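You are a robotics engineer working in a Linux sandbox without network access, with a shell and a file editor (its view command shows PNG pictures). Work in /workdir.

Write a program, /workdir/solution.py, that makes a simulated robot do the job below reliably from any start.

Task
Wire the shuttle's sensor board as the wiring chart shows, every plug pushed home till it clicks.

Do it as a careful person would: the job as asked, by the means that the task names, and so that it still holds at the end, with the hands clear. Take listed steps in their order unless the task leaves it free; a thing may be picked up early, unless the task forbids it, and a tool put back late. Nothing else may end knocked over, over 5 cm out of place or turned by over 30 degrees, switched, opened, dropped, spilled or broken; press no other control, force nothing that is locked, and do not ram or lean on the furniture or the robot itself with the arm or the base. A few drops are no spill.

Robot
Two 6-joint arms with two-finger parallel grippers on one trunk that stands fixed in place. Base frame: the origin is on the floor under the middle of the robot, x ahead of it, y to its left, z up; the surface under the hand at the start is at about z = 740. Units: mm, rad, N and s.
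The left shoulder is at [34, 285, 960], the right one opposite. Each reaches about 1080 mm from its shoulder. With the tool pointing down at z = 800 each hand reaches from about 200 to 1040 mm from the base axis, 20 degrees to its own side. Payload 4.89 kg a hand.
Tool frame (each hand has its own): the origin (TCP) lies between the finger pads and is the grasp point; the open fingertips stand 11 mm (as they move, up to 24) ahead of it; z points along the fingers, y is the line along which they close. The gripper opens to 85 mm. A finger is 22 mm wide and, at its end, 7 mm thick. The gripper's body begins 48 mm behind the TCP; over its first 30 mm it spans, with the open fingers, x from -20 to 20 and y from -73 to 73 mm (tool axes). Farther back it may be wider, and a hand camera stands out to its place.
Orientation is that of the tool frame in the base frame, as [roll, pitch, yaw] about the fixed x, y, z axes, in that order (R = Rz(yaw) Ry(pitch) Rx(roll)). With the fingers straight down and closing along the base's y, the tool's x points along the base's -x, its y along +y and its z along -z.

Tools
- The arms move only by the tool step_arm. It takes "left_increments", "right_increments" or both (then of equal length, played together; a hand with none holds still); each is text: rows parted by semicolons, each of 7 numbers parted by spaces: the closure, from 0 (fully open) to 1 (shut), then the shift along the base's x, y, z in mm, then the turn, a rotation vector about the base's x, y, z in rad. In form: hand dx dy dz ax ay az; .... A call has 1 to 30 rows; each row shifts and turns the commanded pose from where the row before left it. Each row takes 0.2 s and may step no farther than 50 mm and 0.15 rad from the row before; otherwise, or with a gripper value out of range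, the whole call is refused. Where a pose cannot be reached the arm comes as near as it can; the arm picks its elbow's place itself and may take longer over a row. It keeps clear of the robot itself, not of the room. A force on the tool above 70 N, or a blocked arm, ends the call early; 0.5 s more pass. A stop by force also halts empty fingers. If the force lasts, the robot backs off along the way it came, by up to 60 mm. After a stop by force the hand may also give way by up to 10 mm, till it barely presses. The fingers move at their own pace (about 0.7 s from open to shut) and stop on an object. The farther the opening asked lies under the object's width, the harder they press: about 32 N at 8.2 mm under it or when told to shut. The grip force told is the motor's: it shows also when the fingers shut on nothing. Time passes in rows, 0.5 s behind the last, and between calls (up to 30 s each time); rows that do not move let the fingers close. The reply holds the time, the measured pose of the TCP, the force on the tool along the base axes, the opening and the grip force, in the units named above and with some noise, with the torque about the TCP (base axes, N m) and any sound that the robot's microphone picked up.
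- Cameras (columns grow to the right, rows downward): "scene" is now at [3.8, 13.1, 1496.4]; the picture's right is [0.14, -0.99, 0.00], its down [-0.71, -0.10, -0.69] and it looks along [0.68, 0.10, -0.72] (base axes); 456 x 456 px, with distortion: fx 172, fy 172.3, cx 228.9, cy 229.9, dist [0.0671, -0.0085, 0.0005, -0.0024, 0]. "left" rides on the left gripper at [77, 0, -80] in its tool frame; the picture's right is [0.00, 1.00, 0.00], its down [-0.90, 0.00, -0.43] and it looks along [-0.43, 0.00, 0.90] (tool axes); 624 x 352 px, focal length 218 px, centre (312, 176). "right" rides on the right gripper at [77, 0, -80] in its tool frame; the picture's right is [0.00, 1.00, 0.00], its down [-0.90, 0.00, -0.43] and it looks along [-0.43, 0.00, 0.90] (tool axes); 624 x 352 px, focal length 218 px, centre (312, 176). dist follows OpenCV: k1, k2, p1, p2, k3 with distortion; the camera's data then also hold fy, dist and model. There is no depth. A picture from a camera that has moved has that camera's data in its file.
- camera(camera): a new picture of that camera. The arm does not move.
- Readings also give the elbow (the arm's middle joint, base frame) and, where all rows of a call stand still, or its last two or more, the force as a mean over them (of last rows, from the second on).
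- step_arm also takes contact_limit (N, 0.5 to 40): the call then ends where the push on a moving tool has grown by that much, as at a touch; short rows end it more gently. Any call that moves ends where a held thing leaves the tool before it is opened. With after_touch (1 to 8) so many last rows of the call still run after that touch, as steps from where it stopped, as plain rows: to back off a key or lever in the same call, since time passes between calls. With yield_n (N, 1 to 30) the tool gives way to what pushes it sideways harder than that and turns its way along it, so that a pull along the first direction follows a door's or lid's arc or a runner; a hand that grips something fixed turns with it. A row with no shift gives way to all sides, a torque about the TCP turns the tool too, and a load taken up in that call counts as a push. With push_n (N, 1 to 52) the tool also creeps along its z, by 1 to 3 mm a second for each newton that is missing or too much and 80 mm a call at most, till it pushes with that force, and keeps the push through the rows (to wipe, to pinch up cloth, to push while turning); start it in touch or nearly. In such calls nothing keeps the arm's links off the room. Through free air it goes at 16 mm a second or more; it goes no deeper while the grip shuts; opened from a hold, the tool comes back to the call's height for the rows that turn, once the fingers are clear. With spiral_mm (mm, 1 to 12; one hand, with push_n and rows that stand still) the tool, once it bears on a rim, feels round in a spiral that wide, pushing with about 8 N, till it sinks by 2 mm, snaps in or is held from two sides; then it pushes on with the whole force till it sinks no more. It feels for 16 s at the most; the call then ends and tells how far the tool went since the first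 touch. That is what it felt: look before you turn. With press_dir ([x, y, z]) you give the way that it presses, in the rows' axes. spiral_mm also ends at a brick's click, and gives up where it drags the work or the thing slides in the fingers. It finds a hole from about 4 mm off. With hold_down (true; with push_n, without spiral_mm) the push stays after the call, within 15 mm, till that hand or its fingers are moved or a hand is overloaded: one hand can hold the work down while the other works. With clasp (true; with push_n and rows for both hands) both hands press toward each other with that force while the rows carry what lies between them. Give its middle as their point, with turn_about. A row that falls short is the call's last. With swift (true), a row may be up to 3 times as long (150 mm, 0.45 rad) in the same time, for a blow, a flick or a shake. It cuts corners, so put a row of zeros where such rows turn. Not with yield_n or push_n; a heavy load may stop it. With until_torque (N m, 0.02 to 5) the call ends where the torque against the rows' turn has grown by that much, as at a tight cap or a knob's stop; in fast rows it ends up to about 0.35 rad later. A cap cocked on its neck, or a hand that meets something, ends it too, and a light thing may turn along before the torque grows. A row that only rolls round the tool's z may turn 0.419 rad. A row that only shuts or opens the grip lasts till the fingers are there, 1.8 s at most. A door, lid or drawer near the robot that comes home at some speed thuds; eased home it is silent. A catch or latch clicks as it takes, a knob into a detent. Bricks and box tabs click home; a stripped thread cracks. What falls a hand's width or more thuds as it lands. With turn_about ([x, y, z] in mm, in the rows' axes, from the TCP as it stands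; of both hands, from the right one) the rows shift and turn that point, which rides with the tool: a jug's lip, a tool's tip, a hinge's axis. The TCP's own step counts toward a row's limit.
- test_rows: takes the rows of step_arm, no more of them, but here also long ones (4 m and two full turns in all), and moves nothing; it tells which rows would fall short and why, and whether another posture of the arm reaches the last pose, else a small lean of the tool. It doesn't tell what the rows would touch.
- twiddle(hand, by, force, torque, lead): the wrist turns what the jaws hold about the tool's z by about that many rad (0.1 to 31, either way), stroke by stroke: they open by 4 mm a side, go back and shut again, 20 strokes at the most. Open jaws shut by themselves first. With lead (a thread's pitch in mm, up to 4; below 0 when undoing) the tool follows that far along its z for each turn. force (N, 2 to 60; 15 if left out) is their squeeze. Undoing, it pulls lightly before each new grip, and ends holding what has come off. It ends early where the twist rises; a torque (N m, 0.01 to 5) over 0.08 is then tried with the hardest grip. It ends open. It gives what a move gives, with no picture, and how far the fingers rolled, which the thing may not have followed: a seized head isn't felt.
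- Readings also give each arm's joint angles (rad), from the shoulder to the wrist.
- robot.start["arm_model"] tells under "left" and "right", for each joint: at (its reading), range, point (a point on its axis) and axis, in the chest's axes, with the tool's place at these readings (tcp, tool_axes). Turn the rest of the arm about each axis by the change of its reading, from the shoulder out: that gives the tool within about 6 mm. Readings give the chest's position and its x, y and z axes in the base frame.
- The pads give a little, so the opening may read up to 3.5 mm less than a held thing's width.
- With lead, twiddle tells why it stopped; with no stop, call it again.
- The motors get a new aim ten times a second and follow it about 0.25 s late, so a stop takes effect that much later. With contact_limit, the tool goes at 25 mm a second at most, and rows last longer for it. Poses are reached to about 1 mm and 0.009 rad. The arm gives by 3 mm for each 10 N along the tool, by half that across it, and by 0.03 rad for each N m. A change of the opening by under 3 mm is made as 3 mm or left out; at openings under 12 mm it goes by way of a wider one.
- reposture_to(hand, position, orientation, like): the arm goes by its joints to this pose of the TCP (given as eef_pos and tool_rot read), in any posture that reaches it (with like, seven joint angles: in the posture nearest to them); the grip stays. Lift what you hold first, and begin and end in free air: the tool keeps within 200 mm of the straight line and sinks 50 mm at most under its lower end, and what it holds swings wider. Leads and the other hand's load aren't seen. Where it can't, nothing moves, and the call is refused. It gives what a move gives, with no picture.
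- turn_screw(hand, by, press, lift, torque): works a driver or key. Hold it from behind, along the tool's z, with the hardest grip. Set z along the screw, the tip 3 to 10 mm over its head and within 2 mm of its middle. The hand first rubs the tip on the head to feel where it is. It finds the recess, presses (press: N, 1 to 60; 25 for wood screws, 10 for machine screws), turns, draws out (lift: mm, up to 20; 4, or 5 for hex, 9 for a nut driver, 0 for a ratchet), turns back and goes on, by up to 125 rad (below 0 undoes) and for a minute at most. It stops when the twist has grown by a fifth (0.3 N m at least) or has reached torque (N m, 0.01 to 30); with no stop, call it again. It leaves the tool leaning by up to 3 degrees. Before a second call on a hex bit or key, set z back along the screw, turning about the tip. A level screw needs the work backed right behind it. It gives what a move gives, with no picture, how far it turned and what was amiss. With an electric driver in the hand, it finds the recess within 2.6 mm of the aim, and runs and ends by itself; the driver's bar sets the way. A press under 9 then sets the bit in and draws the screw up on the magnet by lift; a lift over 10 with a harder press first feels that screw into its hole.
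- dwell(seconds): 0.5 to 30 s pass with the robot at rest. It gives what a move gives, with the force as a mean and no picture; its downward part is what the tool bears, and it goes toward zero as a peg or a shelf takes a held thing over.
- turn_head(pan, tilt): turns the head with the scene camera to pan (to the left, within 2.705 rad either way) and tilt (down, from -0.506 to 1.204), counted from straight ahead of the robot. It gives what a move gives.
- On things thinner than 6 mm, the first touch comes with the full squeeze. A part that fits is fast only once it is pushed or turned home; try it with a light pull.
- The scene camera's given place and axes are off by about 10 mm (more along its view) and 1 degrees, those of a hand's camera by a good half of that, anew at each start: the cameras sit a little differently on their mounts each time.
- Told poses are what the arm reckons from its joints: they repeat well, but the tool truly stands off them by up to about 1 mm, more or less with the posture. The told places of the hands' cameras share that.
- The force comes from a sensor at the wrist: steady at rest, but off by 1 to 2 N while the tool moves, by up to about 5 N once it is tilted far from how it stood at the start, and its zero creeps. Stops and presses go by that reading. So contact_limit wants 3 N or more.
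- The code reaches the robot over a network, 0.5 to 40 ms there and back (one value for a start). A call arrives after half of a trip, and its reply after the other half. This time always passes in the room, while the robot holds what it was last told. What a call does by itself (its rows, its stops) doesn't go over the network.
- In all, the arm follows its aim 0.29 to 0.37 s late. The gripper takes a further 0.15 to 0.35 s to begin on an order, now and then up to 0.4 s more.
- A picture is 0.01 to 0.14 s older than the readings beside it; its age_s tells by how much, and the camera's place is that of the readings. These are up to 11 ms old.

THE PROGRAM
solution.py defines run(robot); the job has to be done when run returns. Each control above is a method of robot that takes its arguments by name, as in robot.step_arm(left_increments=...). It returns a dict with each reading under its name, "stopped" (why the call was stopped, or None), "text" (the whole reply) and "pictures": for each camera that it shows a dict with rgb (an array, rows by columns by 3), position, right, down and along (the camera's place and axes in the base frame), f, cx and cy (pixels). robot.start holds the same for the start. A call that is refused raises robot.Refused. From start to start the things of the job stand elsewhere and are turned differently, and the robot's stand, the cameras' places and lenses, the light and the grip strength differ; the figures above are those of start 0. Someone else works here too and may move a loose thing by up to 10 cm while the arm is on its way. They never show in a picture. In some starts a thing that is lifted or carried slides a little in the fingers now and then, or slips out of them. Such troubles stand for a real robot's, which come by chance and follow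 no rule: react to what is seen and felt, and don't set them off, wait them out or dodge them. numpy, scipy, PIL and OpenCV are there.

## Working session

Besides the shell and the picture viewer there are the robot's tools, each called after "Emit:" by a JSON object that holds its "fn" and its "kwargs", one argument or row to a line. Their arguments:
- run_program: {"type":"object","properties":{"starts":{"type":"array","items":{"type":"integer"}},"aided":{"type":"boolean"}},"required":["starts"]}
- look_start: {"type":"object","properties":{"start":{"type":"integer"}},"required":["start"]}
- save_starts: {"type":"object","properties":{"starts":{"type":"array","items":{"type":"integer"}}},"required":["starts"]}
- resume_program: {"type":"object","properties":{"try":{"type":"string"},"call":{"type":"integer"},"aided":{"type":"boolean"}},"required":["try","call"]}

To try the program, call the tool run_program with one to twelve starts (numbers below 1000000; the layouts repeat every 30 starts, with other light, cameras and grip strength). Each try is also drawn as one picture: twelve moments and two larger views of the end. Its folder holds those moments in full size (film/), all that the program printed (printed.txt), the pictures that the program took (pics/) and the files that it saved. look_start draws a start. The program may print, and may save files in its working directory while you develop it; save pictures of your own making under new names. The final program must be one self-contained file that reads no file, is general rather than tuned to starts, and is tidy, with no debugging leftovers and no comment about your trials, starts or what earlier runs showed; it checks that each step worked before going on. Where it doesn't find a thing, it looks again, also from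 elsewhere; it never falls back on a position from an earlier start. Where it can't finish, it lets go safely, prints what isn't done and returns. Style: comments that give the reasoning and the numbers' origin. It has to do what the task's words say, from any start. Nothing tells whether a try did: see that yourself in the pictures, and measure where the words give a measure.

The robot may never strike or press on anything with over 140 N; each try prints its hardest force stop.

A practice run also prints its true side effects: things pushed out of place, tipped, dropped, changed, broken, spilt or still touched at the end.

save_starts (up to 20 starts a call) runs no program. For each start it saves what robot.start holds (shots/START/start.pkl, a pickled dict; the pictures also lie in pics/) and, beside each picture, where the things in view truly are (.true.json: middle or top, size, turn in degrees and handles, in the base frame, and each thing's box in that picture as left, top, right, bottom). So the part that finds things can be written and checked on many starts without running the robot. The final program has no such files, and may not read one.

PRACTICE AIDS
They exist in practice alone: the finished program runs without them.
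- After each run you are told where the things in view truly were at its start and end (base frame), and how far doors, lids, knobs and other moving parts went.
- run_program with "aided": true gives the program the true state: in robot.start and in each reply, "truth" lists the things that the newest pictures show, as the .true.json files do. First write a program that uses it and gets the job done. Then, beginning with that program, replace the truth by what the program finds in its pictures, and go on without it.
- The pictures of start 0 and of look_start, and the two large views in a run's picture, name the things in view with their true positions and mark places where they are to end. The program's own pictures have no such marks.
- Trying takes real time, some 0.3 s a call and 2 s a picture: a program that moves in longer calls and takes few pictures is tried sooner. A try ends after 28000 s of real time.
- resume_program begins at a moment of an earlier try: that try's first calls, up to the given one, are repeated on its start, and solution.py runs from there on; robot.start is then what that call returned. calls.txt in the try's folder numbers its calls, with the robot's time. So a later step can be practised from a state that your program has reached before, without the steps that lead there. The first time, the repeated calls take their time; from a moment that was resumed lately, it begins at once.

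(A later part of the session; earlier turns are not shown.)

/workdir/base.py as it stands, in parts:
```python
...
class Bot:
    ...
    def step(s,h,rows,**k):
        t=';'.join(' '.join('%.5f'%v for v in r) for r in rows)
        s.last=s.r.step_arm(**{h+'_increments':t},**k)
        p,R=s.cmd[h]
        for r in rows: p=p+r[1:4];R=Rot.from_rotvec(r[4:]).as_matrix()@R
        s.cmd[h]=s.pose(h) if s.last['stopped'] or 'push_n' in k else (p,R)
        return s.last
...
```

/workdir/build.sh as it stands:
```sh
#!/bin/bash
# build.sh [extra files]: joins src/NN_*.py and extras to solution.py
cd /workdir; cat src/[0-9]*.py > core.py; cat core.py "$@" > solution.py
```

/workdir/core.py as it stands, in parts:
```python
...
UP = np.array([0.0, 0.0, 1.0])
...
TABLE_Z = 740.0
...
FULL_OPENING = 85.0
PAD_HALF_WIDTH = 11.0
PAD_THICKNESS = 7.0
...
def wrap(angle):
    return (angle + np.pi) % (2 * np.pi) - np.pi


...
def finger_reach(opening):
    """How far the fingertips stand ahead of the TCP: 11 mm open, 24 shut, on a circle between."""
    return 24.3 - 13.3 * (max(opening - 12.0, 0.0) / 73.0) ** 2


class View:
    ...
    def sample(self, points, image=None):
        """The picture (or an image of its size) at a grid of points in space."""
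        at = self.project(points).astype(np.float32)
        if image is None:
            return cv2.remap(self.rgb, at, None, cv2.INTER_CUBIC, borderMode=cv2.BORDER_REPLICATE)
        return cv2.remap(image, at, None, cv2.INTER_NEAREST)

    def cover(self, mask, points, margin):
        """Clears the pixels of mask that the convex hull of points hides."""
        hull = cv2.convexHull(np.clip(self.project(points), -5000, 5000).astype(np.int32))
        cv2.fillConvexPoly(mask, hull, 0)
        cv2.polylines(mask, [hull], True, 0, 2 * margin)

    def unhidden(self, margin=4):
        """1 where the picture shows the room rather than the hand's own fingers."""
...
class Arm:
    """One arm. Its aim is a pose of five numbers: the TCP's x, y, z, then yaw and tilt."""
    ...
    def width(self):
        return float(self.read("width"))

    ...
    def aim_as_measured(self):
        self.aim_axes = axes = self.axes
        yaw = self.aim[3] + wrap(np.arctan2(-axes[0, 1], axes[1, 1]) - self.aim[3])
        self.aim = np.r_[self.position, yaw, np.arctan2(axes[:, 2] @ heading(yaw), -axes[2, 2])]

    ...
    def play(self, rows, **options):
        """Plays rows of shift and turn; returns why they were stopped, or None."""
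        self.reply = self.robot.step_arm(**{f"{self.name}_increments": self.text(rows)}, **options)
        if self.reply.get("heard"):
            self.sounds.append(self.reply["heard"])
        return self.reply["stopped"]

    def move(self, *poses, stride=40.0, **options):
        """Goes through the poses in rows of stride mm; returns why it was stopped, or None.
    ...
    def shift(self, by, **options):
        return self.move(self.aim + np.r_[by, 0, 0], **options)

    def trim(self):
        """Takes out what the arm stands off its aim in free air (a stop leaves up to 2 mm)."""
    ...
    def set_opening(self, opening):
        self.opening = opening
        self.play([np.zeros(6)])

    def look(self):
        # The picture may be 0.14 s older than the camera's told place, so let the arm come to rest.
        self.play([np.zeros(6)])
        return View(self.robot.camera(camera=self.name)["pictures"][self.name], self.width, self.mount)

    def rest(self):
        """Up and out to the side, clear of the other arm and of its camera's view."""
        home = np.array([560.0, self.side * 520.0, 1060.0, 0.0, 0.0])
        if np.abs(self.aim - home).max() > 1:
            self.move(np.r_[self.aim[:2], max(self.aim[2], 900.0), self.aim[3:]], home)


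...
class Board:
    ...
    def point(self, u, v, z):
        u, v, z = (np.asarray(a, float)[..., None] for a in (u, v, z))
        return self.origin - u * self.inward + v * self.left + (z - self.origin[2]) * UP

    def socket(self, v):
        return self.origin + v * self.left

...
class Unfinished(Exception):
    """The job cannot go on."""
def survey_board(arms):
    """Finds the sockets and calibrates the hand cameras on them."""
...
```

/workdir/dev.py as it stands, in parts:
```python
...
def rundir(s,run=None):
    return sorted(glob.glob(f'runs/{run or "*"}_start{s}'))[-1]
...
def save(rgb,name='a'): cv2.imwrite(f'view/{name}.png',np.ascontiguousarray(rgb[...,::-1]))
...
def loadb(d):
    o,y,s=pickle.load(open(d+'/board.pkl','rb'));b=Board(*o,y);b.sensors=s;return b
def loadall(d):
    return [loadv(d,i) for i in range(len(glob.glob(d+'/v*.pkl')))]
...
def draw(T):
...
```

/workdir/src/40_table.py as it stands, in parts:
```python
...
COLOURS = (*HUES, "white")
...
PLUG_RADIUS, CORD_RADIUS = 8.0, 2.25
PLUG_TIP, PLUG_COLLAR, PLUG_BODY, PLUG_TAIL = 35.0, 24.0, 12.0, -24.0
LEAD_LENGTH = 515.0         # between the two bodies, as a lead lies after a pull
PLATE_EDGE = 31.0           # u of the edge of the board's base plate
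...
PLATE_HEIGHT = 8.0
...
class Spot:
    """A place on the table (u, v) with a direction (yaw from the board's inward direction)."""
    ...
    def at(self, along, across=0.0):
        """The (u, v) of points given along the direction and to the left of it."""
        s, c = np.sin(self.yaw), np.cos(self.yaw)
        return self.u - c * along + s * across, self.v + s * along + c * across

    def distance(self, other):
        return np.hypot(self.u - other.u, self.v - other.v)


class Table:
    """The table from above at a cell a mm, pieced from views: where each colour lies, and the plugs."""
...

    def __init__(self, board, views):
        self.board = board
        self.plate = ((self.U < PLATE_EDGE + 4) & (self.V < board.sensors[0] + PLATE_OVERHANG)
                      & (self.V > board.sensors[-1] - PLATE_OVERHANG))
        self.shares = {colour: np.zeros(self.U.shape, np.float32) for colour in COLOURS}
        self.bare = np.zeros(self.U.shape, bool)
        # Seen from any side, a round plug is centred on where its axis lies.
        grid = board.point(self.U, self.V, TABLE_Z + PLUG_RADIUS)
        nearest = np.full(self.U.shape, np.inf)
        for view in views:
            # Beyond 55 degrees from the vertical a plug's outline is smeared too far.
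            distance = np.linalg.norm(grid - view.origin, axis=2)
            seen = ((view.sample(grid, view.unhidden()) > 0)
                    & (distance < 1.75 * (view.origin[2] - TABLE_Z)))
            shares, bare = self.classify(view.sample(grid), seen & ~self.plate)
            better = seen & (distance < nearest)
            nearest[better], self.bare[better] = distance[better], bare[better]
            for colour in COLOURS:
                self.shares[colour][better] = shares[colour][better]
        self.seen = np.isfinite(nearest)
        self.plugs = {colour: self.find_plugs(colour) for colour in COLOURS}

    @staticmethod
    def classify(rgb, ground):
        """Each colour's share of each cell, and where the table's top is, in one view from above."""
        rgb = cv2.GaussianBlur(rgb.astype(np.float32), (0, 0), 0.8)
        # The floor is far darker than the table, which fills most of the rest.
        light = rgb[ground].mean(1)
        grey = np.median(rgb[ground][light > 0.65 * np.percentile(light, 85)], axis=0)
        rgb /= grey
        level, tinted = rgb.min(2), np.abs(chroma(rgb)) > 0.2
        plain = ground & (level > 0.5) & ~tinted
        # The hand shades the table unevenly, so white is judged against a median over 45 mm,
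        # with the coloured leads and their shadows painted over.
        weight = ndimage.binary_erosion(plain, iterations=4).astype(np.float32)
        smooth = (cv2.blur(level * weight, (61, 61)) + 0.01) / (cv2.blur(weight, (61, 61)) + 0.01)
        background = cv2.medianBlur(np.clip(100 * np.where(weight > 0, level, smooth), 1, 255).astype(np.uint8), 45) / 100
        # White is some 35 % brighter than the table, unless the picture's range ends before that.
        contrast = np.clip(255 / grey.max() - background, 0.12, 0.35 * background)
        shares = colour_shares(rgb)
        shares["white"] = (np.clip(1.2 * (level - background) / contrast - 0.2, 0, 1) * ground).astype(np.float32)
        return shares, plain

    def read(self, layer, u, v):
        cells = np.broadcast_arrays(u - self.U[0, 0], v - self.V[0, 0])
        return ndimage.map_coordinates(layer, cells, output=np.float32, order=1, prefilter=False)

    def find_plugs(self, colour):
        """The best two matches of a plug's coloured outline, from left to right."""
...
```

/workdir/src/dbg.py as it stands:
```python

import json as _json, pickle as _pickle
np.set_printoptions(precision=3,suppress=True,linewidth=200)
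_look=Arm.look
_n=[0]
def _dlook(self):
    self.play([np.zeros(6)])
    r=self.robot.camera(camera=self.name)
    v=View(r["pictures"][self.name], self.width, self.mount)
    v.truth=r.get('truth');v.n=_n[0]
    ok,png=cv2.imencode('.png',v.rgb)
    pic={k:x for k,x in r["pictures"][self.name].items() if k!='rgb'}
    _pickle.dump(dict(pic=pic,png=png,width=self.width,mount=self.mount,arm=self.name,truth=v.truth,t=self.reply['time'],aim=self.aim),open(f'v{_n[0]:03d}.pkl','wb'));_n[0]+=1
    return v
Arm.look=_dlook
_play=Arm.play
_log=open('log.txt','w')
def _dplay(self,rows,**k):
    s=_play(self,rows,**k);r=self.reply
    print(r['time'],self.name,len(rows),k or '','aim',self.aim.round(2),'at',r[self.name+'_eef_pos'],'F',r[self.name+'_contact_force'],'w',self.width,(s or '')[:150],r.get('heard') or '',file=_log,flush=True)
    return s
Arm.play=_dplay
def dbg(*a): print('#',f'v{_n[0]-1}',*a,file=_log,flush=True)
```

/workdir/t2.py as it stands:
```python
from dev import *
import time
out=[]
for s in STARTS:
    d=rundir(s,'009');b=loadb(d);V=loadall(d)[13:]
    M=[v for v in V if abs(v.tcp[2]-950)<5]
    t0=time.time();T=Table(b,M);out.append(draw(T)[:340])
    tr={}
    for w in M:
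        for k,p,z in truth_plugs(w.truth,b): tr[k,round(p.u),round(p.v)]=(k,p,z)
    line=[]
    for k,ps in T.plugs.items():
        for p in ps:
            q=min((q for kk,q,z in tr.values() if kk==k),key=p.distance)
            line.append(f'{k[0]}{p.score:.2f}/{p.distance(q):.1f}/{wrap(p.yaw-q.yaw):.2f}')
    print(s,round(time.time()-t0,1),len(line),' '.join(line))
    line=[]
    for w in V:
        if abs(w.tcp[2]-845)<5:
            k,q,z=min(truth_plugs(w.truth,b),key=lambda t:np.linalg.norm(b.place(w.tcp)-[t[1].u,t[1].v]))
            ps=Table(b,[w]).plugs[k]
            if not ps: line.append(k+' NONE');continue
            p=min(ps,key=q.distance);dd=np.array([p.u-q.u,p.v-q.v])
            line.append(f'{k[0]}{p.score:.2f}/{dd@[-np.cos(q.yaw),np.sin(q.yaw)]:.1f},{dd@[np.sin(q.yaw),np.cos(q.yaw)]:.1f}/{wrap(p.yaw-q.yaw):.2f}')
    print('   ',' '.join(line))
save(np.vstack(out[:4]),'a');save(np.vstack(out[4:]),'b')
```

View /workdir/view/b.png

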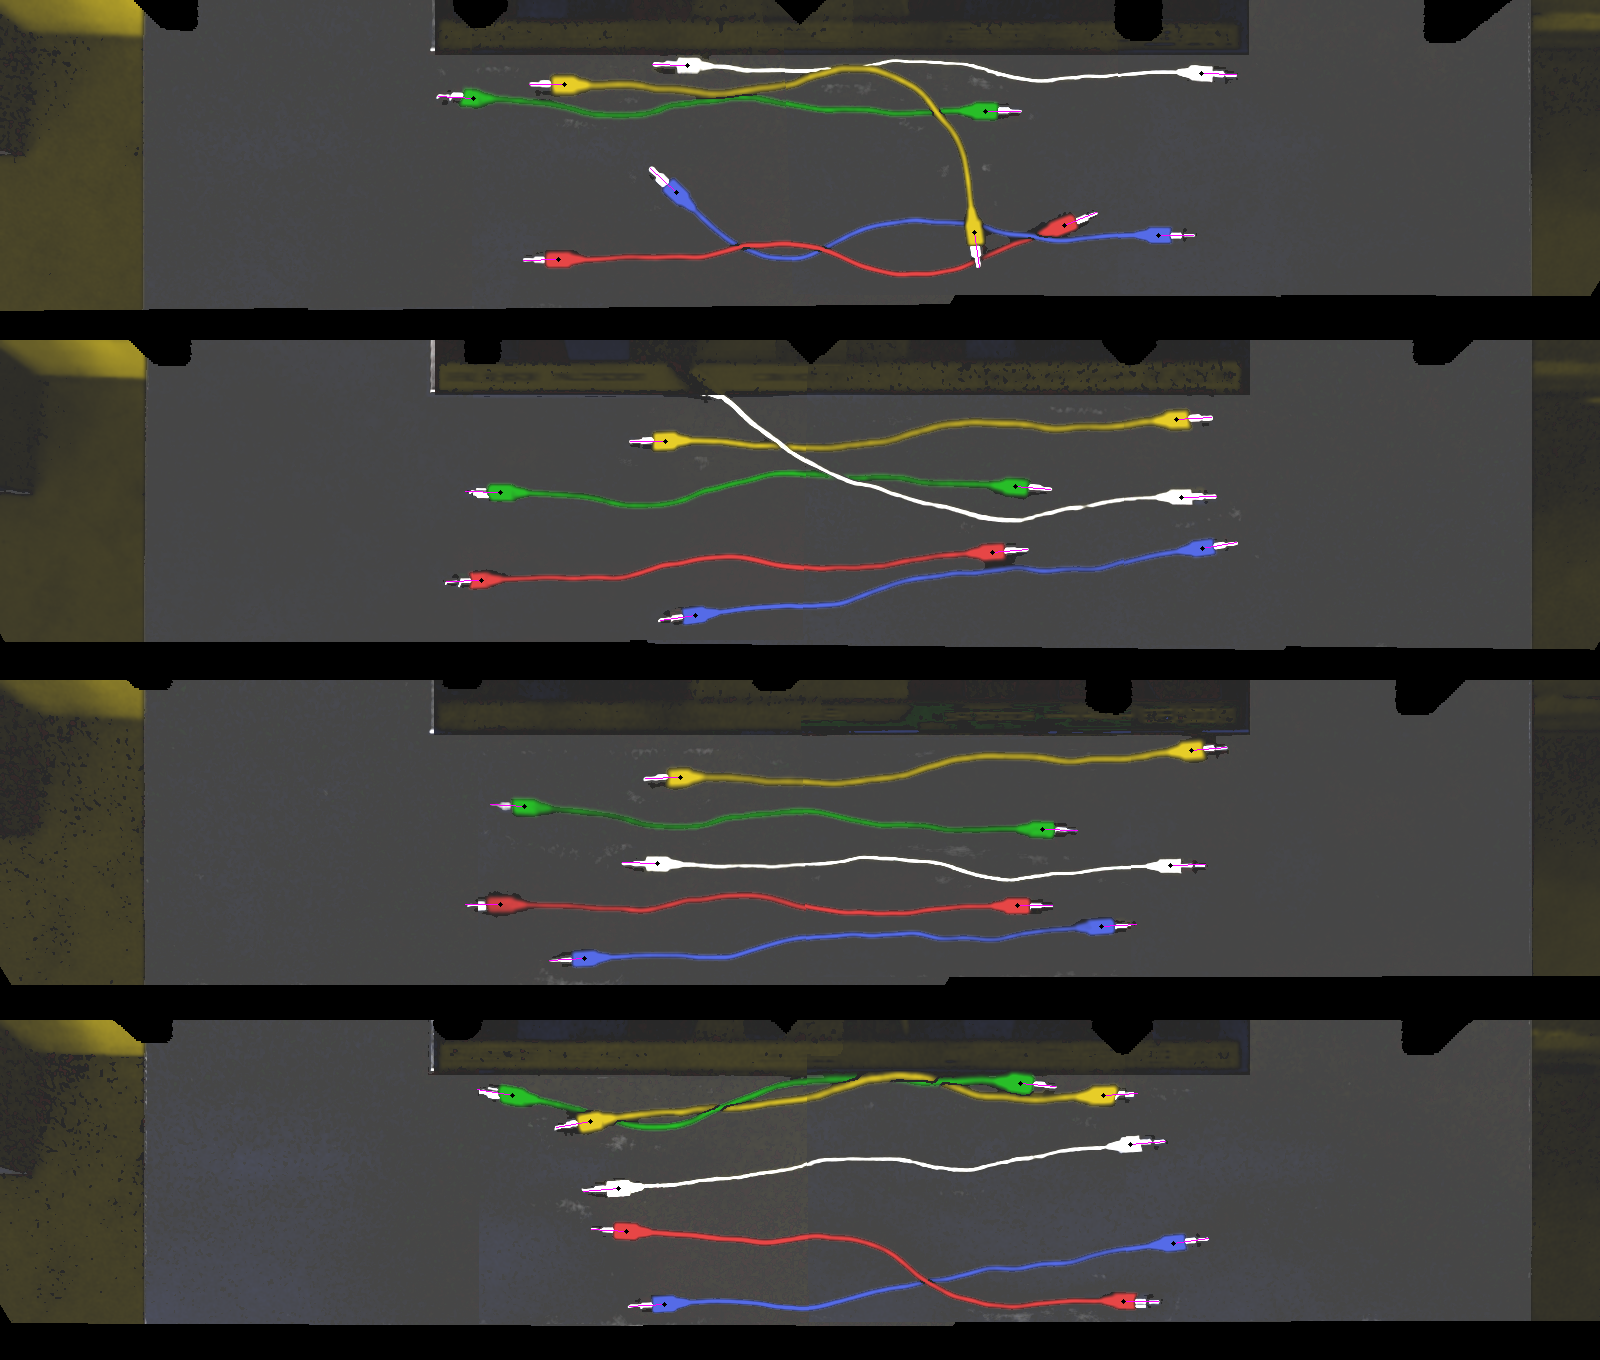

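```bash
cd /workdir
grep -n -i -E "spiral|snap" runs/007_start0/printed.txt runs/006_start0/printed.txt | cut -c1-900 | head -8; tail -40 runs/007_start0/solution.py
```

```text
runs/007_start0/printed.txt:13:    26.8 [863.5, 79.5, 810.3] [-9.6, -1.4, 0.3] [-0.02, -0.03, -0.03] 15.6 None {'heard': 'snap'}
runs/007_start0/printed.txt:31:    67.0 [866.5, -0.6, 811.4] [-3.8, -0.4, 1.3] [-0.08, -0.07, -0.04] 15.6 stopped in row 3 (left hand): it sank and bears again, or is held from two sides; the commanded pose is now the measured one {'the left tool went since the first touch': [13.3, -3.9, -1.4], 'heard': 'snap'}
runs/007_start0/printed.txt:33:heard: snap
        p['tcp']=s.pose(c) if c!='scene' else None
        p['truth']=r.get('truth');p['width']=s.last.get(c+'_width')
        pickle.dump(p,open(f'p{s.n:02d}_{name or c}.pkl','wb'));s.n+=1
        return p
def plug(b,h,c,a,S,off,mode):
    T=.2;u=np.array([np.cos(a),np.sin(a),0])
    R=Rz(a)@Ry(-T)@DOWN
    G=np.array(c)-5*u;o=19.3
    p=G-R[:,2]*o
    b.move(h,p+[0,0,120],R,g=1-32/85)
    b.move(h,p+[0,0,20],R)
    b.move(h,p,R,mm=10,contact_limit=6,v=1)
    r=b.step(h,[[1,0,0,0,0,0,0]]);b.grip[h]=1;show(r,h)
    b.move(h,p+[0,0,80],R,mm=15)
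    R=Ry(-T)@DOWN
    u=np.array([1.,0,0])
    p=np.array(S)+off-35*u-R[:,2]*o
    b.move(h,p+[-40,0,40],R,mm=20)
    b.move(h,p+[-12,0,0],R,mm=20)
    b.move(h,p+[-5,0,0],R,mm=20,v=1);b.pic(h)
    if mode=='steps':
      for i in range(16):
        r=b.step(h,[[1,2,0,0,0,0,0],[1,0,0,0,0,0,0]]);show(r,h)
        if abs(r[h+'_contact_force'][0])>35: break
    else:
        r=b.step(h,[[1,0,0,0,0,0,0]]*3,push_n=30,spiral_mm=5,press_dir=[1,0,0]);show(r,h);print(r['text'].split('head pan')[1][:600])
    b.pic(h)
    for i in range(8):
        r=b.step(h,[[1,-2,0,0,0,0,0],[1,0,0,0,0,0,0]]);show(r,h)
        if r[h+'_contact_force'][0]>3: break
    b.grip[h]=1-28/85
    r=b.step(h,[[b.grip[h],0,0,0,0,0,0]]);show(r,h)
    b.move(h,b.pose(h)[0]+[-10,0,60]);p=b.pic(h);print([(t['name'],t['centre']) for t in p['truth'] if 'plug' in t['name']])
def run(robot):
    b=Bot(robot);h='left'
    b.move('right',[600,-350,1060],DOWN)
    plug(b,h,[783,287,748],np.radians(88),[890.3,79.9,791.8],np.array([0,0,0]),'steps')
    plug(b,h,[663,405,748],np.radians(91),[890.3,-.2,791.8],np.array([0,2.5,2]),'spiral')
    plug(b,h,[658,191,748],np.radians(85),[890.3,345.1,791.6],np.array([0,2,0]),'steps')
    b.move(h,[650,50,1000],DOWN,g=0);b.pic(h)
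```

```bash
cd /workdir && grep -h "board" runs/009_start*/log.txt | cut -c1-100; sed -n 1,45p runs/007_start0/printed.txt | cut -c1-130
```

```text
# v12 board [889.472  39.794 791.652] -0.0008981186369197055 [ 305.071  200.159 -190.071 -290.089 -3
# v12 board [890.722  39.835 792.925] -0.0008442018277190847 [ 305.179  199.967 -189.886 -289.944 -3
# v12 board [890.502  39.986 792.115] -0.0013656074550031823 [ 304.931  200.086 -190.061 -290.021 -3
# v12 board [890.436 -60.682 791.62 ] -0.001768580991795119 [ 305.307  200.191 -190.159 -290.176 -39
# v12 board [889.265 139.432 793.101] 0.0016720221610956908 [ 304.742  199.823 -190.133 -290.145 -38
# v12 board [890.41  139.316 791.998] -0.00041777585646189316 [ 304.945  199.991 -190.164 -290.051 -
# v12 board [889.926  40.226 792.706] 0.0007752552460274606 [ 305.226  200.342 -190.237 -290.345 -39
# v12 board [890.858  89.843 792.059] -0.0017004485377446815 [ 305.528  200.446 -190.079 -290.018 -3
move left [782.7 278.2 766.9] err [-0.4  0.3 -0.6] [ 0.001 -0.002 -0.003] None F [0.1, 0.4, -0.2] w 32.5 t 7.3
    9.0 [782.3, 278.6, 766.3] [-0.1, 0.4, 0.0] [-0.06, -0.03, 0.04] 15.6 None {}
move left [846.5  79.9 810.7] err [-0.5  0.4 -0.7] [-0.004 -0.001  0.001] None F [-0.6, 0.0, -1.3] w 15.6 t 16.1
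    17.2 [847.8, 80.8, 809.7] [-0.6, 0.1, -1.0] [0.0, -0.14, 0.0] 15.6 None {}
    18.2 [849.9, 81.0, 809.6] [-0.7, -0.1, -1.2] [0.01, -0.14, 0.01] 15.6 None {}
    19.3 [851.6, 80.7, 809.3] [-1.0, 0.0, -1.3] [-0.01, -0.19, 0.01] 15.6 None {}
    20.4 [853.4, 80.5, 810.6] [-2.6, -1.2, -1.8] [-0.01, -0.13, -0.02] 15.6 None {}
    21.4 [854.8, 79.5, 810.3] [-3.8, -2.5, -1.4] [-0.04, -0.03, -0.09] 15.6 None {}
    22.5 [856.0, 79.7, 810.4] [-6.1, -3.2, -1.4] [-0.03, -0.06, -0.1] 15.6 None {}
    23.6 [858.3, 79.7, 810.4] [-6.8, -1.1, -0.6] [-0.07, -0.01, -0.04] 15.6 None {}
    24.6 [858.8, 79.8, 810.5] [-9.1, -2.2, -0.2] [-0.08, -0.01, -0.08] 15.6 None {}
    25.7 [860.1, 79.2, 810.6] [-13.9, -0.6, 0.8] [-0.01, 0.06, 0.0] 15.6 None {}
    26.8 [863.5, 79.5, 810.3] [-9.6, -1.4, 0.3] [-0.02, -0.03, -0.03] 15.6 None {'heard': 'snap'}
    27.8 [864.6, 79.5, 810.3] [-9.5, -2.6, 0.2] [-0.05, 0.03, -0.07] 15.6 None {}
    28.9 [864.8, 79.4, 810.4] [-18.5, 0.2, 1.0] [0.02, 0.03, -0.01] 15.6 None {}
    30.0 [864.9, 79.4, 810.5] [-25.3, 0.8, 3.5] [0.0, 0.2, 0.03] 15.6 None {}
    31.0 [865.0, 79.3, 810.5] [-29.7, 0.9, 2.7] [0.02, 0.27, 0.06] 15.6 None {}
    32.1 [865.1, 79.3, 810.5] [-36.5, 1.3, 5.3] [0.04, 0.37, 0.06] 15.6 None {}
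    33.2 [865.1, 79.3, 810.4] [-30.0, 1.0, 4.7] [0.03, 0.37, 0.04] 15.6 None {}
    34.3 [865.0, 79.3, 810.3] [-23.0, 0.0, 2.2] [0.07, 0.34, 0.04] 15.6 None {}
    35.3 [864.9, 79.3, 810.2] [-17.7, 0.4, 0.6] [-0.01, 0.25, 0.02] 15.6 None {}
    36.4 [864.8, 79.4, 810.0] [-10.3, -2.3, -0.5] [-0.02, 0.1, -0.04] 15.6 None {}
    37.5 [864.6, 79.5, 809.8] [-3.5, -3.1, -1.0] [-0.01, 0.01, -0.06] 15.6 None {}
    38.5 [864.4, 79.5, 809.8] [-0.7, -3.2, -1.1] [-0.01, -0.03, -0.07] 15.6 None {}
    39.6 [864.3, 79.5, 809.7] [5.5, -3.2, -2.0] [-0.03, -0.08, -0.08] 15.6 None {}
    41.3 [864.3, 79.4, 809.7] [-0.6, -0.2, -0.9] [0.03, -0.13, 0.02] 27.6 None {}
[('blue plug', [658.0, 191.0, 748.0]), ('blue plug', [635.0, -334.0, 748.0]), ('yellow plug', [843.0, 326.0, 748.0]), ('yellow plu
move left [663.2 396.2 766.9] err [-0.9  1.2 -0.3] [-0.003  0.002 -0.003] None F [0.0, 0.3, -0.1] w 31.5 t 48.5
    49.8 [662.3, 397.4, 766.7] [0.0, 0.2, -0.1] [-0.01, -0.03, 0.03] 15.6 None {}
move left [846.5   2.3 812.7] err [-1.8  1.6 -0. ] [-0.002 -0.001 -0.004] None F [-0.5, -0.2, -1.4] w 15.6 t 59.0
    67.0 [866.5, -0.6, 811.4] [-3.8, -0.4, 1.3] [-0.08, -0.07, -0.04] 15.6 stopped in row 3 (left hand): it sank and bears again, 
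, tilt: [0.145, 0.806]
heard: snap
stopped in row 3 (left hand): it sank and bears again, or is held from two sides; the commanded pose is now the measured one
    68.1 [866.4, -0.6, 811.3] [2.4, -0.7, -0.8] [-0.06, -0.13, -0.03] 15.6 None {'heard': 'thud, thud, thud'}
    69.2 [866.1, -0.6, 811.1] [8.4, -1.6, -2.0] [-0.03, -0.26, -0.05] 15.6 None {}
    70.9 [865.9, -0.8, 811.0] [-0.8, 0.0, -0.8] [0.0, -0.15, 0.01] 27.6 None {}
[('blue plug', [601.0, -646.0, 8.0]), ('blue plug', [324.0, -258.0, 8.0]), ('yellow plug', [843.0, 326.0, 748.0]), ('yellow plug',
move left [657.2 182.2 766.9] err [ 0.2 -0.7 -0.8] [ 0.003 -0.001  0.004] None F [0.1, -0.2, 0.9] w 31.5 t 77.8
    79.2 [657.4, 181.6, 766.0] [0.0, 0.5, 0.5] [-0.08, -0.02, 0.04] 0.0 None {}
move left [846.5 347.1 810.5] err [ 0.5 -1.5 -0.8] [0.001 0.001 0.006] None F [-1.2, 0.2, -0.8] w 0.0 t 86.4
    87.5 [848.9, 346.2, 809.5] [-1.0, 0.0, -1.3] [-0.02, -0.18, 0.01] 0.0 None {}
    88.6 [851.0, 345.6, 809.5] [-0.9, 0.0, -0.9] [0.01, -0.16, 0.01] 0.0 None {}
    89.6 [853.1, 345.6, 809.6] [-1.3, -0.1, -1.0] [0.01, -0.22, 0.01] 0.0 None {}
    90.7 [855.0, 346.2, 809.5] [-0.8, -0.1, -1.0] [0.01, -0.16, 0.0] 0.0 None {}
```

```bash
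cd /workdir && python - <<'E'
s=open('src/40_table.py').read()
s=s.replace('''    def __init__(self, board, views):
        self.board = board
''','''    def __init__(self, board, views, edges=None):
        """edges: the u of the table's front edge and the v of its right and left ends, once known."""
''')
s=s.replace('''        self.shares = {colour: np.zeros''','''        ground = ~self.plate
        if edges is not None:
            ground &= (self.U < edges[0] + 5) & (self.V > edges[1]) & (self.V < edges[2])
        self.shares = {colour: np.zeros''')
s=s.replace("seen & ~self.plate)","seen & ground)")
s=s.replace("self.shares[colour][better] = shares[colour][better]","self.shares[colour][better] = (shares[colour] * ground)[better]")
s=s.replace('''        self.plugs = {colour: self.find_plugs(colour) for colour in COLOURS}
''','''        self.plugs = {}
        for colour in COLOURS:
            self.plugs[colour] = self.find_plugs(colour)
            if colour != "white":
                # Their shining metal is not part of the white lead, which comes last.
                self.shares["white"][self.outlines(self.plugs[colour], 4)] = 0
''')
s=s.replace('''shares["white"] = (np.clip(1.2 * (level - background) / contrast - 0.2, 0, 1) * ground).astype(np.float32)''','''shares["white"] = np.clip(1.2 * (level - background) / contrast - 0.2, 0, 1)''')
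s+='''
    def outlines(self, plugs, margin=0):
        """The cells that these plugs cover."""
        mask = np.zeros(self.U.shape, np.uint8)
        a = np.array([PLUG_TAIL, -PLUG_BODY, PLUG_COLLAR, PLUG_TIP + margin])
        b = np.array([CORD_RADIUS, PLUG_RADIUS, PLUG_RADIUS, 4.0]) + margin
        for plug in plugs:
            u, v = plug.at(np.r_[a, a[::-1]], np.r_[b, -b[::-1]])
            cv2.fillConvexPoly(mask, np.c_[v - self.V[0, 0], u - self.U[0, 0]].round().astype(np.int32), 1)
        return mask > 0

    def other_plugs(self, plug):
        return self.outlines([other for plugs in self.plugs.values() for other in plugs if other is not plug])

    def other_cords(self, colour):
        return np.any([self.shares[other] > 0.35 for other in COLOURS if other != colour], axis=0)

    def touches(self, layer, spot, back, ahead, half_width):
        """Whether more than a few stray cells of layer lie in a rectangle round the spot."""
        return self.read(layer, *spot.at(*np.mgrid[-back:ahead + 1, -half_width:half_width + 1])).sum() > 6

    def cord_spots(self, colour):
        """Spots along the middle of a lead's cord, about 5 mm apart; each may point either way."""
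        share = cv2.GaussianBlur(self.shares[colour], (0, 0), 2.0)
        slope = cv2.Sobel(share, -1, 0, 1) + 1j * cv2.Sobel(share, -1, 1, 0)
        # A cord's two edges slope opposite ways, so they add up when their angle is doubled.
        across = ndimage.gaussian_filter(slope ** 2, 5)
        straight = np.abs(across) > 0.8 * ndimage.gaussian_filter(np.abs(slope) ** 2, 5)
        pieces, _ = ndimage.label(share > 0.2)
        long = np.bincount(pieces.ravel())[pieces] > 250
        middle = (share > 0.25) & (share > 0.93 * ndimage.maximum_filter(share, 5))
        cells = np.argwhere(middle & straight & long & ~self.outlines(self.plugs[colour], 14))
        _, picks = np.unique(cells // 6, axis=0, return_index=True)
        return [Spot(self.U[i, j], self.V[i, j], np.pi / 2 - np.angle(across[i, j]) / 2) for i, j in cells[picks]]

    def edges(self):
        """The u of the table's front edge and the v of its right and left ends."""
        rows = self.bare[:, np.abs(self.V[0]) < 400].mean(1) > 0.3
        columns = self.bare[(self.U[:, 0] > 80) & (self.U[:, 0] < 240)].mean(0) > 0.4
        runs, _ = ndimage.label(columns)
        along = self.V[0, runs == np.bincount(runs[columns]).argmax()]
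        return self.U[rows, 0].max(), along.min(), along.max()
'''
open('src/40_table.py','w').write(s)
E
cat > src/50_chart.py <<'E'


def read_chart(arms, board, views):
    return [("yellow", 1), ("green", 2), ("blue", 0), ("red", 4), ("white", 3)]
E
cat > src/60_job.py <<'E'


# ---------------------------------------------------------------- handling the leads

TRAVEL_Z = 880.0            # the fingertips clear the sensors' tops, 100 mm over the table
GRIP_OPENING = 26.0         # 5 mm of play on either side of a plug
GRIP_TILT = 0.2             # keeps the hand's body off the board while the plug goes in
KNUCKLE_REACH = 70.0        # how far the open hand stands out sideways, at the sensors' height
SEATED = PLUG_TIP - 12.5    # u of the middle of a plug's body when it is home


class Lead:
    """A row of the chart: the lead's colour and the v of its two sockets."""

    def __init__(self, colour, port, sensor):
        self.colour, self.port, self.sensor = colour, port, sensor
        self.side = 1 if sensor > port else -1
        self.laid_out = False
        self.plugged = set()


class Hold:
    """A way to take a lead: where, with what opening, and how far the fingertips stay over the table."""

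    def __init__(self, spot, on_plug, clearance):
        self.spot, self.on_plug, self.clearance = spot, on_plug, clearance
        self.opening = GRIP_OPENING if on_plug else 16.0

    def fits(self, width):
        # The pads give, so the opening may read a little less than the thing's width.
        return 13.5 < width < 17.5 if self.on_plug else 0.8 < width < 6.5


class Wiring:
    """The job.

    The cords are springy and slide easily: a plug carried towards its other end bows the cord and
    shoves loose leads off the table. So each lead is first pulled lengthwise to its sensor's side,
    then all are fastened at the controller, and only then are they bent into loops to their sensors.
    """

    def __init__(self, robot):
        self.arms = [Arm(robot, "left"), Arm(robot, "right")]
        self.board, self.edges, self.leads = None, None, []

    # ------------------------------------------------------------ moving and looking

    def arm_for(self, v):
        """The arm on that side of the robot; the other one gets out of its way."""
        arm, other = self.arms if self.board.socket(v)[1] > 0 else self.arms[::-1]
        other.rest()
        return arm

    def pose(self, spot, clearance, tilt):
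        """The pads centred on the spot, the fingertips' lowest edge clearance mm over the table."""
        z = TABLE_Z + clearance + finger_reach(16.0) * np.cos(tilt) + PAD_HALF_WIDTH * np.sin(tilt)
        back = (z - TABLE_Z - PLUG_RADIUS) * np.tan(tilt)
        return self.board.pose(*spot.at(-back), z, spot.yaw, tilt)

    def hop(self, arm, pose):
        """To a pose by way of a height at which nothing stands."""
        z = max(pose[2], TRAVEL_Z)
        arm.move(np.r_[arm.aim[:2], max(arm.aim[2], TRAVEL_Z), arm.aim[3:]], np.r_[pose[:2], z, pose[3:]], pose)

    def view_from_above(self, v, u=165.0):
        arm = self.arm_for(v)
        arm.opening = FULL_OPENING
        self.hop(arm, self.board.pose(u, v, 970))
        return arm.look()

    def overview(self, *vs):
        return Table(self.board, [self.view_from_above(v) for v in vs], self.edges)

    def close_look(self, arm, spot, tilt):
        """The table as the camera sees it from 80 mm over a grip on the spot."""
        arm.opening = GRIP_OPENING
        self.hop(arm, self.pose(spot, 80.0, tilt))
        return Table(self.board, [arm.look()], self.edges)

    # ------------------------------------------------------------ where a lead can be taken

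    def in_reach(self, spot):
        """Whether the hand, closing across the spot, keeps off the board and stands on the table."""
        front, right, left = self.edges
        beside = max(spot.v - self.board.sensors[0], self.board.sensors[-1] - spot.v) > 110
        return ((spot.u > KNUCKLE_REACH or beside) and spot.u < front - 2 and right + 5 < spot.v < left - 5)

    def plug_hold(self, table, colour, plug):
        """A deep hold if the plug lies flat and free, a shallow one above cords beside it, or None."""
        half = GRIP_OPENING / 2 + PAD_THICKNESS
        cords = table.other_cords(colour)
        if (not self.in_reach(plug) or table.touches(table.other_plugs(plug), plug, 13, 13, half + 1)
                or table.touches(cords, plug, 10, 10, 4)):
            return None
        free = not (table.touches(cords, plug, 13, 13, half + 1) or table.touches(cords, plug, 20, 28, 8))
        return Hold(plug, True, 1.2 if free else 2 * CORD_RADIUS + 0.8)

    def cord_hold(self, table, colour, near):
        """A hold on the free stretch of cord that is nearest to a spot, or None."""
        things = table.other_cords(colour) | table.other_plugs(None)
        for spot in sorted(table.cord_spots(colour), key=near.distance):
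            if self.in_reach(spot) and not table.touches(things, spot, 16, 16, 19):
                return Hold(spot, False, 0.6)
        return None

    # ------------------------------------------------------------ single actions

    def grip(self, arm, hold, spot, tilt):
        """Lowers the fingers round the spot and shuts them; whether they hold what was meant."""
        arm.opening = hold.opening
        arm.move(self.pose(spot, 24.0, tilt))
        arm.trim()
        if not arm.move(self.pose(spot, hold.clearance, tilt), stride=4, contact_limit=5):
            arm.set_opening(0.0)
            if hold.fits(arm.width):
                return True
        dbg('grip failed', arm.width)
        self.let_go(arm)
        return False

    def let_go(self, arm):
        if arm.opening < GRIP_OPENING:
            arm.set_opening(GRIP_OPENING)
        arm.shift(40 * UP, stride=20)

    def drag(self, lead, hold, *way):
        """Takes a lead and pulls it low over the table through the spots of way; whether it came along."""
        arm = self.arm_for((hold.spot.v + way[-1].v) / 2)
        # The hand may as well hold it back to front; that is chosen if it turns the wrist less far.
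        swing = wrap(way[-1].yaw - hold.spot.yaw)
        flip = min((0.0, np.pi), key=lambda flip: 0.1 * flip + max(abs(wrap(hold.spot.yaw + flip)),
                                                                   abs(wrap(hold.spot.yaw + flip) + swing)))
        table = self.close_look(arm, hold.spot.turned(flip), 0.0)
        if hold.on_plug:
            plugs = [plug for plug in table.plugs[lead.colour] if plug.distance(hold.spot) < 25]
            found = plugs and self.plug_hold(table, lead.colour, plugs[0])
        else:
            found = self.cord_hold(table, lead.colour, hold.spot)
        dbg('drag', lead.colour, hold, '->', found, way)
        if not found or found.spot.distance(hold.spot) > 40:
            return False
        yaw = arm.aim[3] - self.board.yaw
        spot = found.spot.turned(0.0 if np.cos(found.spot.yaw - yaw) > 0 else np.pi)
        if not self.grip(arm, found, spot, 0.0):
            return False
        # At 22 mm the fingertips pass over other plugs.
        way = [step.turned(flip) for step in way]
        arm.move(*(self.pose(step, 22.0, 0.0) for step in (spot, *way)), stride=20)
        held = found.fits(arm.width)
        arm.move(self.pose(way[-1], found.clearance + 1, 0.0), stride=5, contact_limit=5)
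        self.let_go(arm)
        return held

    def sweep(self, spot):
        """Pushes what lies at the spot away from the board with the backs of the fingers.

        Closing along the board, the hand is slim enough to get in front of the sensors.
        """
        dbg('sweep', spot)
        arm = self.arm_for(spot.v)
        arm.opening = 12.0
        # The fingers come down behind the plug, but no nearer than 7 mm to the sockets' faces.
        start = Spot(max(spot.u - 28, 18.0), spot.v, 0.0)
        height = PLATE_HEIGHT + 1.5 if start.u < PLATE_EDGE + PAD_HALF_WIDTH + 2 else 6.0
        self.hop(arm, self.pose(start, 26.0, 0.25))
        arm.trim()
        if not arm.move(self.pose(start, height, 0.25), stride=4, contact_limit=5):
            past = max(start.u, PLATE_EDGE + PAD_HALF_WIDTH + 3)
            way = ((past, height), (past + 8, 2.0), (max(spot.u + 20, KNUCKLE_REACH + 12), 2.0))
            arm.move(*(self.pose(Spot(u, spot.v, 0.0), z, 0.25) for u, z in way), stride=5, contact_limit=10)
        arm.shift(40 * UP, stride=20)

    def free_spot(self, table, lead, plug):
        """A clear place near a plug where it could lie instead."""
        things = table.other_cords(lead.colour) | table.other_plugs(plug) | ~table.seen
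        room = np.minimum(ndimage.distance_transform_edt(~things), 45)
        front, right, left = self.edges
        allowed = ((table.U > KNUCKLE_REACH + 30) & (table.U < front - 60)
                   & (table.V > right + 60) & (table.V < left - 60))
        distance = np.hypot(table.U - plug.u, table.V - plug.v)
        cell = np.unravel_index(np.where(allowed, room - 0.15 * np.abs(distance - 40), -np.inf).argmax(), room.shape)
        return table.U[cell], table.V[cell]

    def free_up(self, table, lead, plug):
        """Moves a plug that cannot be taken where it lies."""
        dbg('free up', lead.colour, plug)
        seated = [v for other in self.leads for v in other.plugged]
        can_sweep = all(abs(plug.v - v) > 75 for v in seated) or plug.u > 100
        hold = self.plug_hold(table, lead.colour, plug)
        if not hold and not (plug.u < KNUCKLE_REACH and can_sweep):
            hold = self.cord_hold(table, lead.colour, plug)
        if hold:
            u, v = self.free_spot(table, lead, plug)
            yaw = np.clip(hold.spot.yaw, -1.8, 1.8) if hold.on_plug else hold.spot.yaw
            self.drag(lead, hold, Spot(hold.spot.u + u - plug.u, hold.spot.v + v - plug.v, yaw))
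        elif can_sweep:
            self.sweep(plug)

    def plug_in(self, arm, lead, hold, v):
        """Takes a plug and pushes it home in the socket at v; whether it clicked and holds."""
        if not self.grip(arm, hold, hold.spot, GRIP_TILT):
            return False
        height = self.board.origin[2] - TABLE_Z - PLUG_RADIUS + hold.clearance

        def before(u, lift=0.0):
            return self.pose(Spot(u, v, 0.0), height + lift, GRIP_TILT)

        # It travels 30 mm higher than the sockets, so that it passes over the cords that leave them.
        arm.move(self.pose(hold.spot, height + 30, GRIP_TILT), before(90, 30), before(PLUG_TIP + 25),
                 before(PLUG_TIP + 5), stride=20)
        arm.trim()
        if hold.fits(arm.width):
            arm.look()
            arm.sounds.clear()
            arm.play([np.zeros(6)] * 3, push_n=30, spiral_mm=5, press_dir=list(self.board.inward))
            arm.aim_as_measured()
            short = (before(SEATED)[:3] - arm.position) @ self.board.inward
            dbg('pushed', lead.colour, v, 'short', short, arm.sounds, arm.position - before(SEATED)[:3])
            if any("snap" in sound for sound in arm.sounds):
                arm.set_opening(GRIP_OPENING + 2)
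                arm.shift(50 * UP - 10 * self.board.inward, stride=15)
                return True
            arm.shift(-40 * self.board.inward, stride=10)
            arm.move(self.pose(Spot(130, v, 0.0), 3.0, GRIP_TILT), stride=5, contact_limit=5)
        self.let_go(arm)
        return False

    # ------------------------------------------------------------ the stages

    def whole_table(self):
        vs = (-480, -170, 130, 440)
        # Begin on the side whose arm is out already.
        return self.overview(*(vs if self.arms[1].aim[2] < self.arms[0].aim[2] else vs[::-1]))

    def lay_out(self):
        """Pulls each lead lengthwise till one plug lies before its port and the other beyond its sensor."""
        lanes = {}
        for _ in range(6 * len(self.leads)):
            table = self.whole_table()
            dbg_table(table)
            front, right, left = self.edges = self.edges or table.edges()
            outer = {lead: max((plug for plug in table.plugs[lead.colour] if len(table.plugs[lead.colour]) == 2
                                or lead.side * np.sin(plug.yaw) > 0), key=lambda plug: lead.side * plug.v, default=None)
                     for lead in self.leads}
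            for side in (1, -1) if not lanes else ():
                # Keeping the leads' order from front to back adds no crossings.
                group = sorted((lead for lead in self.leads if lead.side == side),
                               key=lambda lead: outer[lead].u if outer[lead] else 0)
                lanes.update(zip(group, np.linspace(40, front - 10, len(group) + 2)[1:-1]))
            waiting = [lead for lead in self.leads if not lead.laid_out]
            holds = {lead: hold for lead in waiting
                     if outer[lead] and (hold := self.plug_hold(table, lead.colour, outer[lead]))}
            at_plate = [plug for plugs in table.plugs.values() for plug in plugs if not self.in_reach(plug)
                        and plug.u < KNUCKLE_REACH]
            if holds:
                lead = min(holds, key=lambda lead: (holds[lead].clearance, -holds[lead].spot.u))
                plug = holds[lead].spot
                v = np.clip(lead.port + lead.side * (LEAD_LENGTH + 20), right + 80, left - 80)
                yaw = lead.side * np.pi / 2
                way = [Spot(lanes[lead], plug.v + 0.6 * (v - plug.v), yaw), Spot(lanes[lead], v, yaw)]
                lead.laid_out = self.drag(lead, holds[lead], *way)
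            elif waiting and outer[waiting[0]]:
                self.free_up(table, waiting[0], outer[waiting[0]])
            elif waiting:
                raise Unfinished("plug not seen")
            elif at_plate:
                self.sweep(at_plate[0])
            else:
                return

    def connect(self, lead, v):
        """Brings a loose plug of the lead into the socket at v."""
        expected = lead.port + lead.side * (420 if lead.plugged else 0)
        for attempt in range(8):
            table = self.overview(expected) if attempt < 2 else self.whole_table()
            dbg_table(table)
            plug = min(table.plugs[lead.colour], key=lambda plug: abs(plug.v - v), default=None)
            if not plug:
                continue
            hold = self.plug_hold(table, lead.colour, plug)
            if self.in_reach(plug) and abs(plug.yaw) < 2.3:
                arm = self.arm_for(v)
                table = self.close_look(arm, plug, GRIP_TILT)
                plug = min(table.plugs[lead.colour], key=plug.distance, default=None)
                if not plug:
                    continue
                hold = self.plug_hold(table, lead.colour, plug)
                dbg('connect', lead.colour, v, hold)
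                if hold and hold.clearance < 2:
                    if self.plug_in(arm, lead, hold, v):
                        lead.plugged.add(v)
                        return
                    continue
            self.free_up(table, lead, plug)

    def work(self):
        self.board, views = survey_board(self.arms)
        self.leads = [Lead(colour, port, self.board.sensors[sensor])
                      for port, (colour, sensor) in zip(self.board.ports, read_chart(self.arms, self.board, views))]
        self.lay_out()
        # A cord runs from its port towards its side, so the ports on that side are filled first.
        for lead in sorted(self.leads, key=lambda lead: -lead.side * lead.port):
            self.connect(lead, lead.port)
        for lead in sorted(self.leads, key=lambda lead: abs(lead.sensor)):
            if lead.plugged:
                self.connect(lead, lead.sensor)
        dbg_table(self.whole_table())
        print({lead.colour: len(lead.plugged) for lead in self.leads})


def run(robot):
    job = Wiring(robot)
    try:
        job.work()
    except Unfinished as reason:
        print("Stopped:", reason)
    for arm in job.arms:
        arm.rest()
E
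python - <<'E'
s=open('/workdir/src/40_table.py').read()
s=s.replace('''    def distance(self, other):''','''    def turned(self, by):
        return Spot(self.u, self.v, self.yaw + by)

    def distance(self, other):''')
open('/workdir/src/40_table.py','w').write(s)
E
cat >> src/dbg.py <<'E'
Spot.__repr__=lambda s:f'({s.u:.0f},{s.v:.0f},{s.yaw:.2f})'
Hold.__repr__=lambda s:f'{"plug" if s.on_plug else "cord"}{s.spot}/{s.clearance}'
_Tinit=Table.__init__
def _dT(self,board,views,*a,**k):
    _Tinit(self,board,views,*a,**k);self.views=views;self.b=board
    _pickle.dump((board.origin,board.yaw,board.sensors),open('board.pkl','wb'))
Table.__init__=_dT
_m=[0]
def dbg_table(T):
    g=T.b.point(T.U,T.V,748);best=np.full(T.U.shape,1e9);im=np.zeros(T.U.shape+(3,),np.uint8)
    for w in T.views:
        d=np.linalg.norm(g-w.origin,axis=2);m=(w.sample(g,w.unhidden())>0)&(d<best);im[m]=w.sample(g)[m];best[m]=d[m]
    for k,ps in T.plugs.items():
        for p in ps:
            P=lambda a:(int(round(p.at(a)[1]-T.V[0,0])),int(round(p.at(a)[0]-T.U[0,0])))
            cv2.line(im,P(36),P(48),(255,0,255),2)
    im=np.ascontiguousarray(im[:345,::-1,::-1][:,100:1580])
    cv2.putText(im,f'm{_m[0]} v{_n[0]-1}',(5,30),0,.9,(0,255,255),2)
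    cv2.imwrite(f'm{_m[0]:02d}.jpg',im);dbg('map',_m[0],{k[0]:v for k,v in T.plugs.items()});_m[0]+=1
E
./build.sh src/dbg.py; python - <<'E'
from dev import *
d=rundir(19,'009');b=loadb(d);V=loadall(d)[13:]
T=Table(b,[v for v in V if abs(v.tcp[2]-950)<5]);print(T.edges())
im=np.ascontiguousarray(draw(T)[:,::-1])
for k in COLOURS:
    S=T.cord_spots(k);print(k,len(S))
    for p in S[::4]:
        P=lambda a,c=0:(int(round(p.at(a,c)[1]-T.V[0,0])),int(round(p.at(a,c)[0]-T.U[0,0])))
        cv2.line(im,P(0,-10),P(0,10),(0,255,255),1)
save(im[:,::-1][:,400:1300])
E
```

```text
(np.float64(286.0), np.float64(-167.0), np.float64(656.0))
red 88
yellow 196
green 92
blue 90
white 80
```

View /workdir/view/a.png

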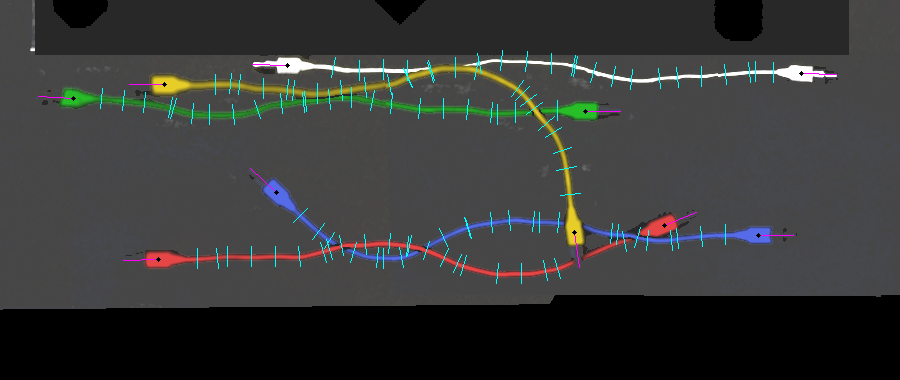

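```bash
cd /workdir && python - <<'E'
s=open('/workdir/src/40_table.py').read()
s=s.replace('''        runs, _ = ndimage.label(columns)
''','''        runs, _ = ndimage.label(ndimage.binary_closing(columns, iterations=25))
''')
open('/workdir/src/40_table.py','w').write(s)
E
./build.sh src/dbg.py; python -c "import solution"
```

```text
(no output)
```

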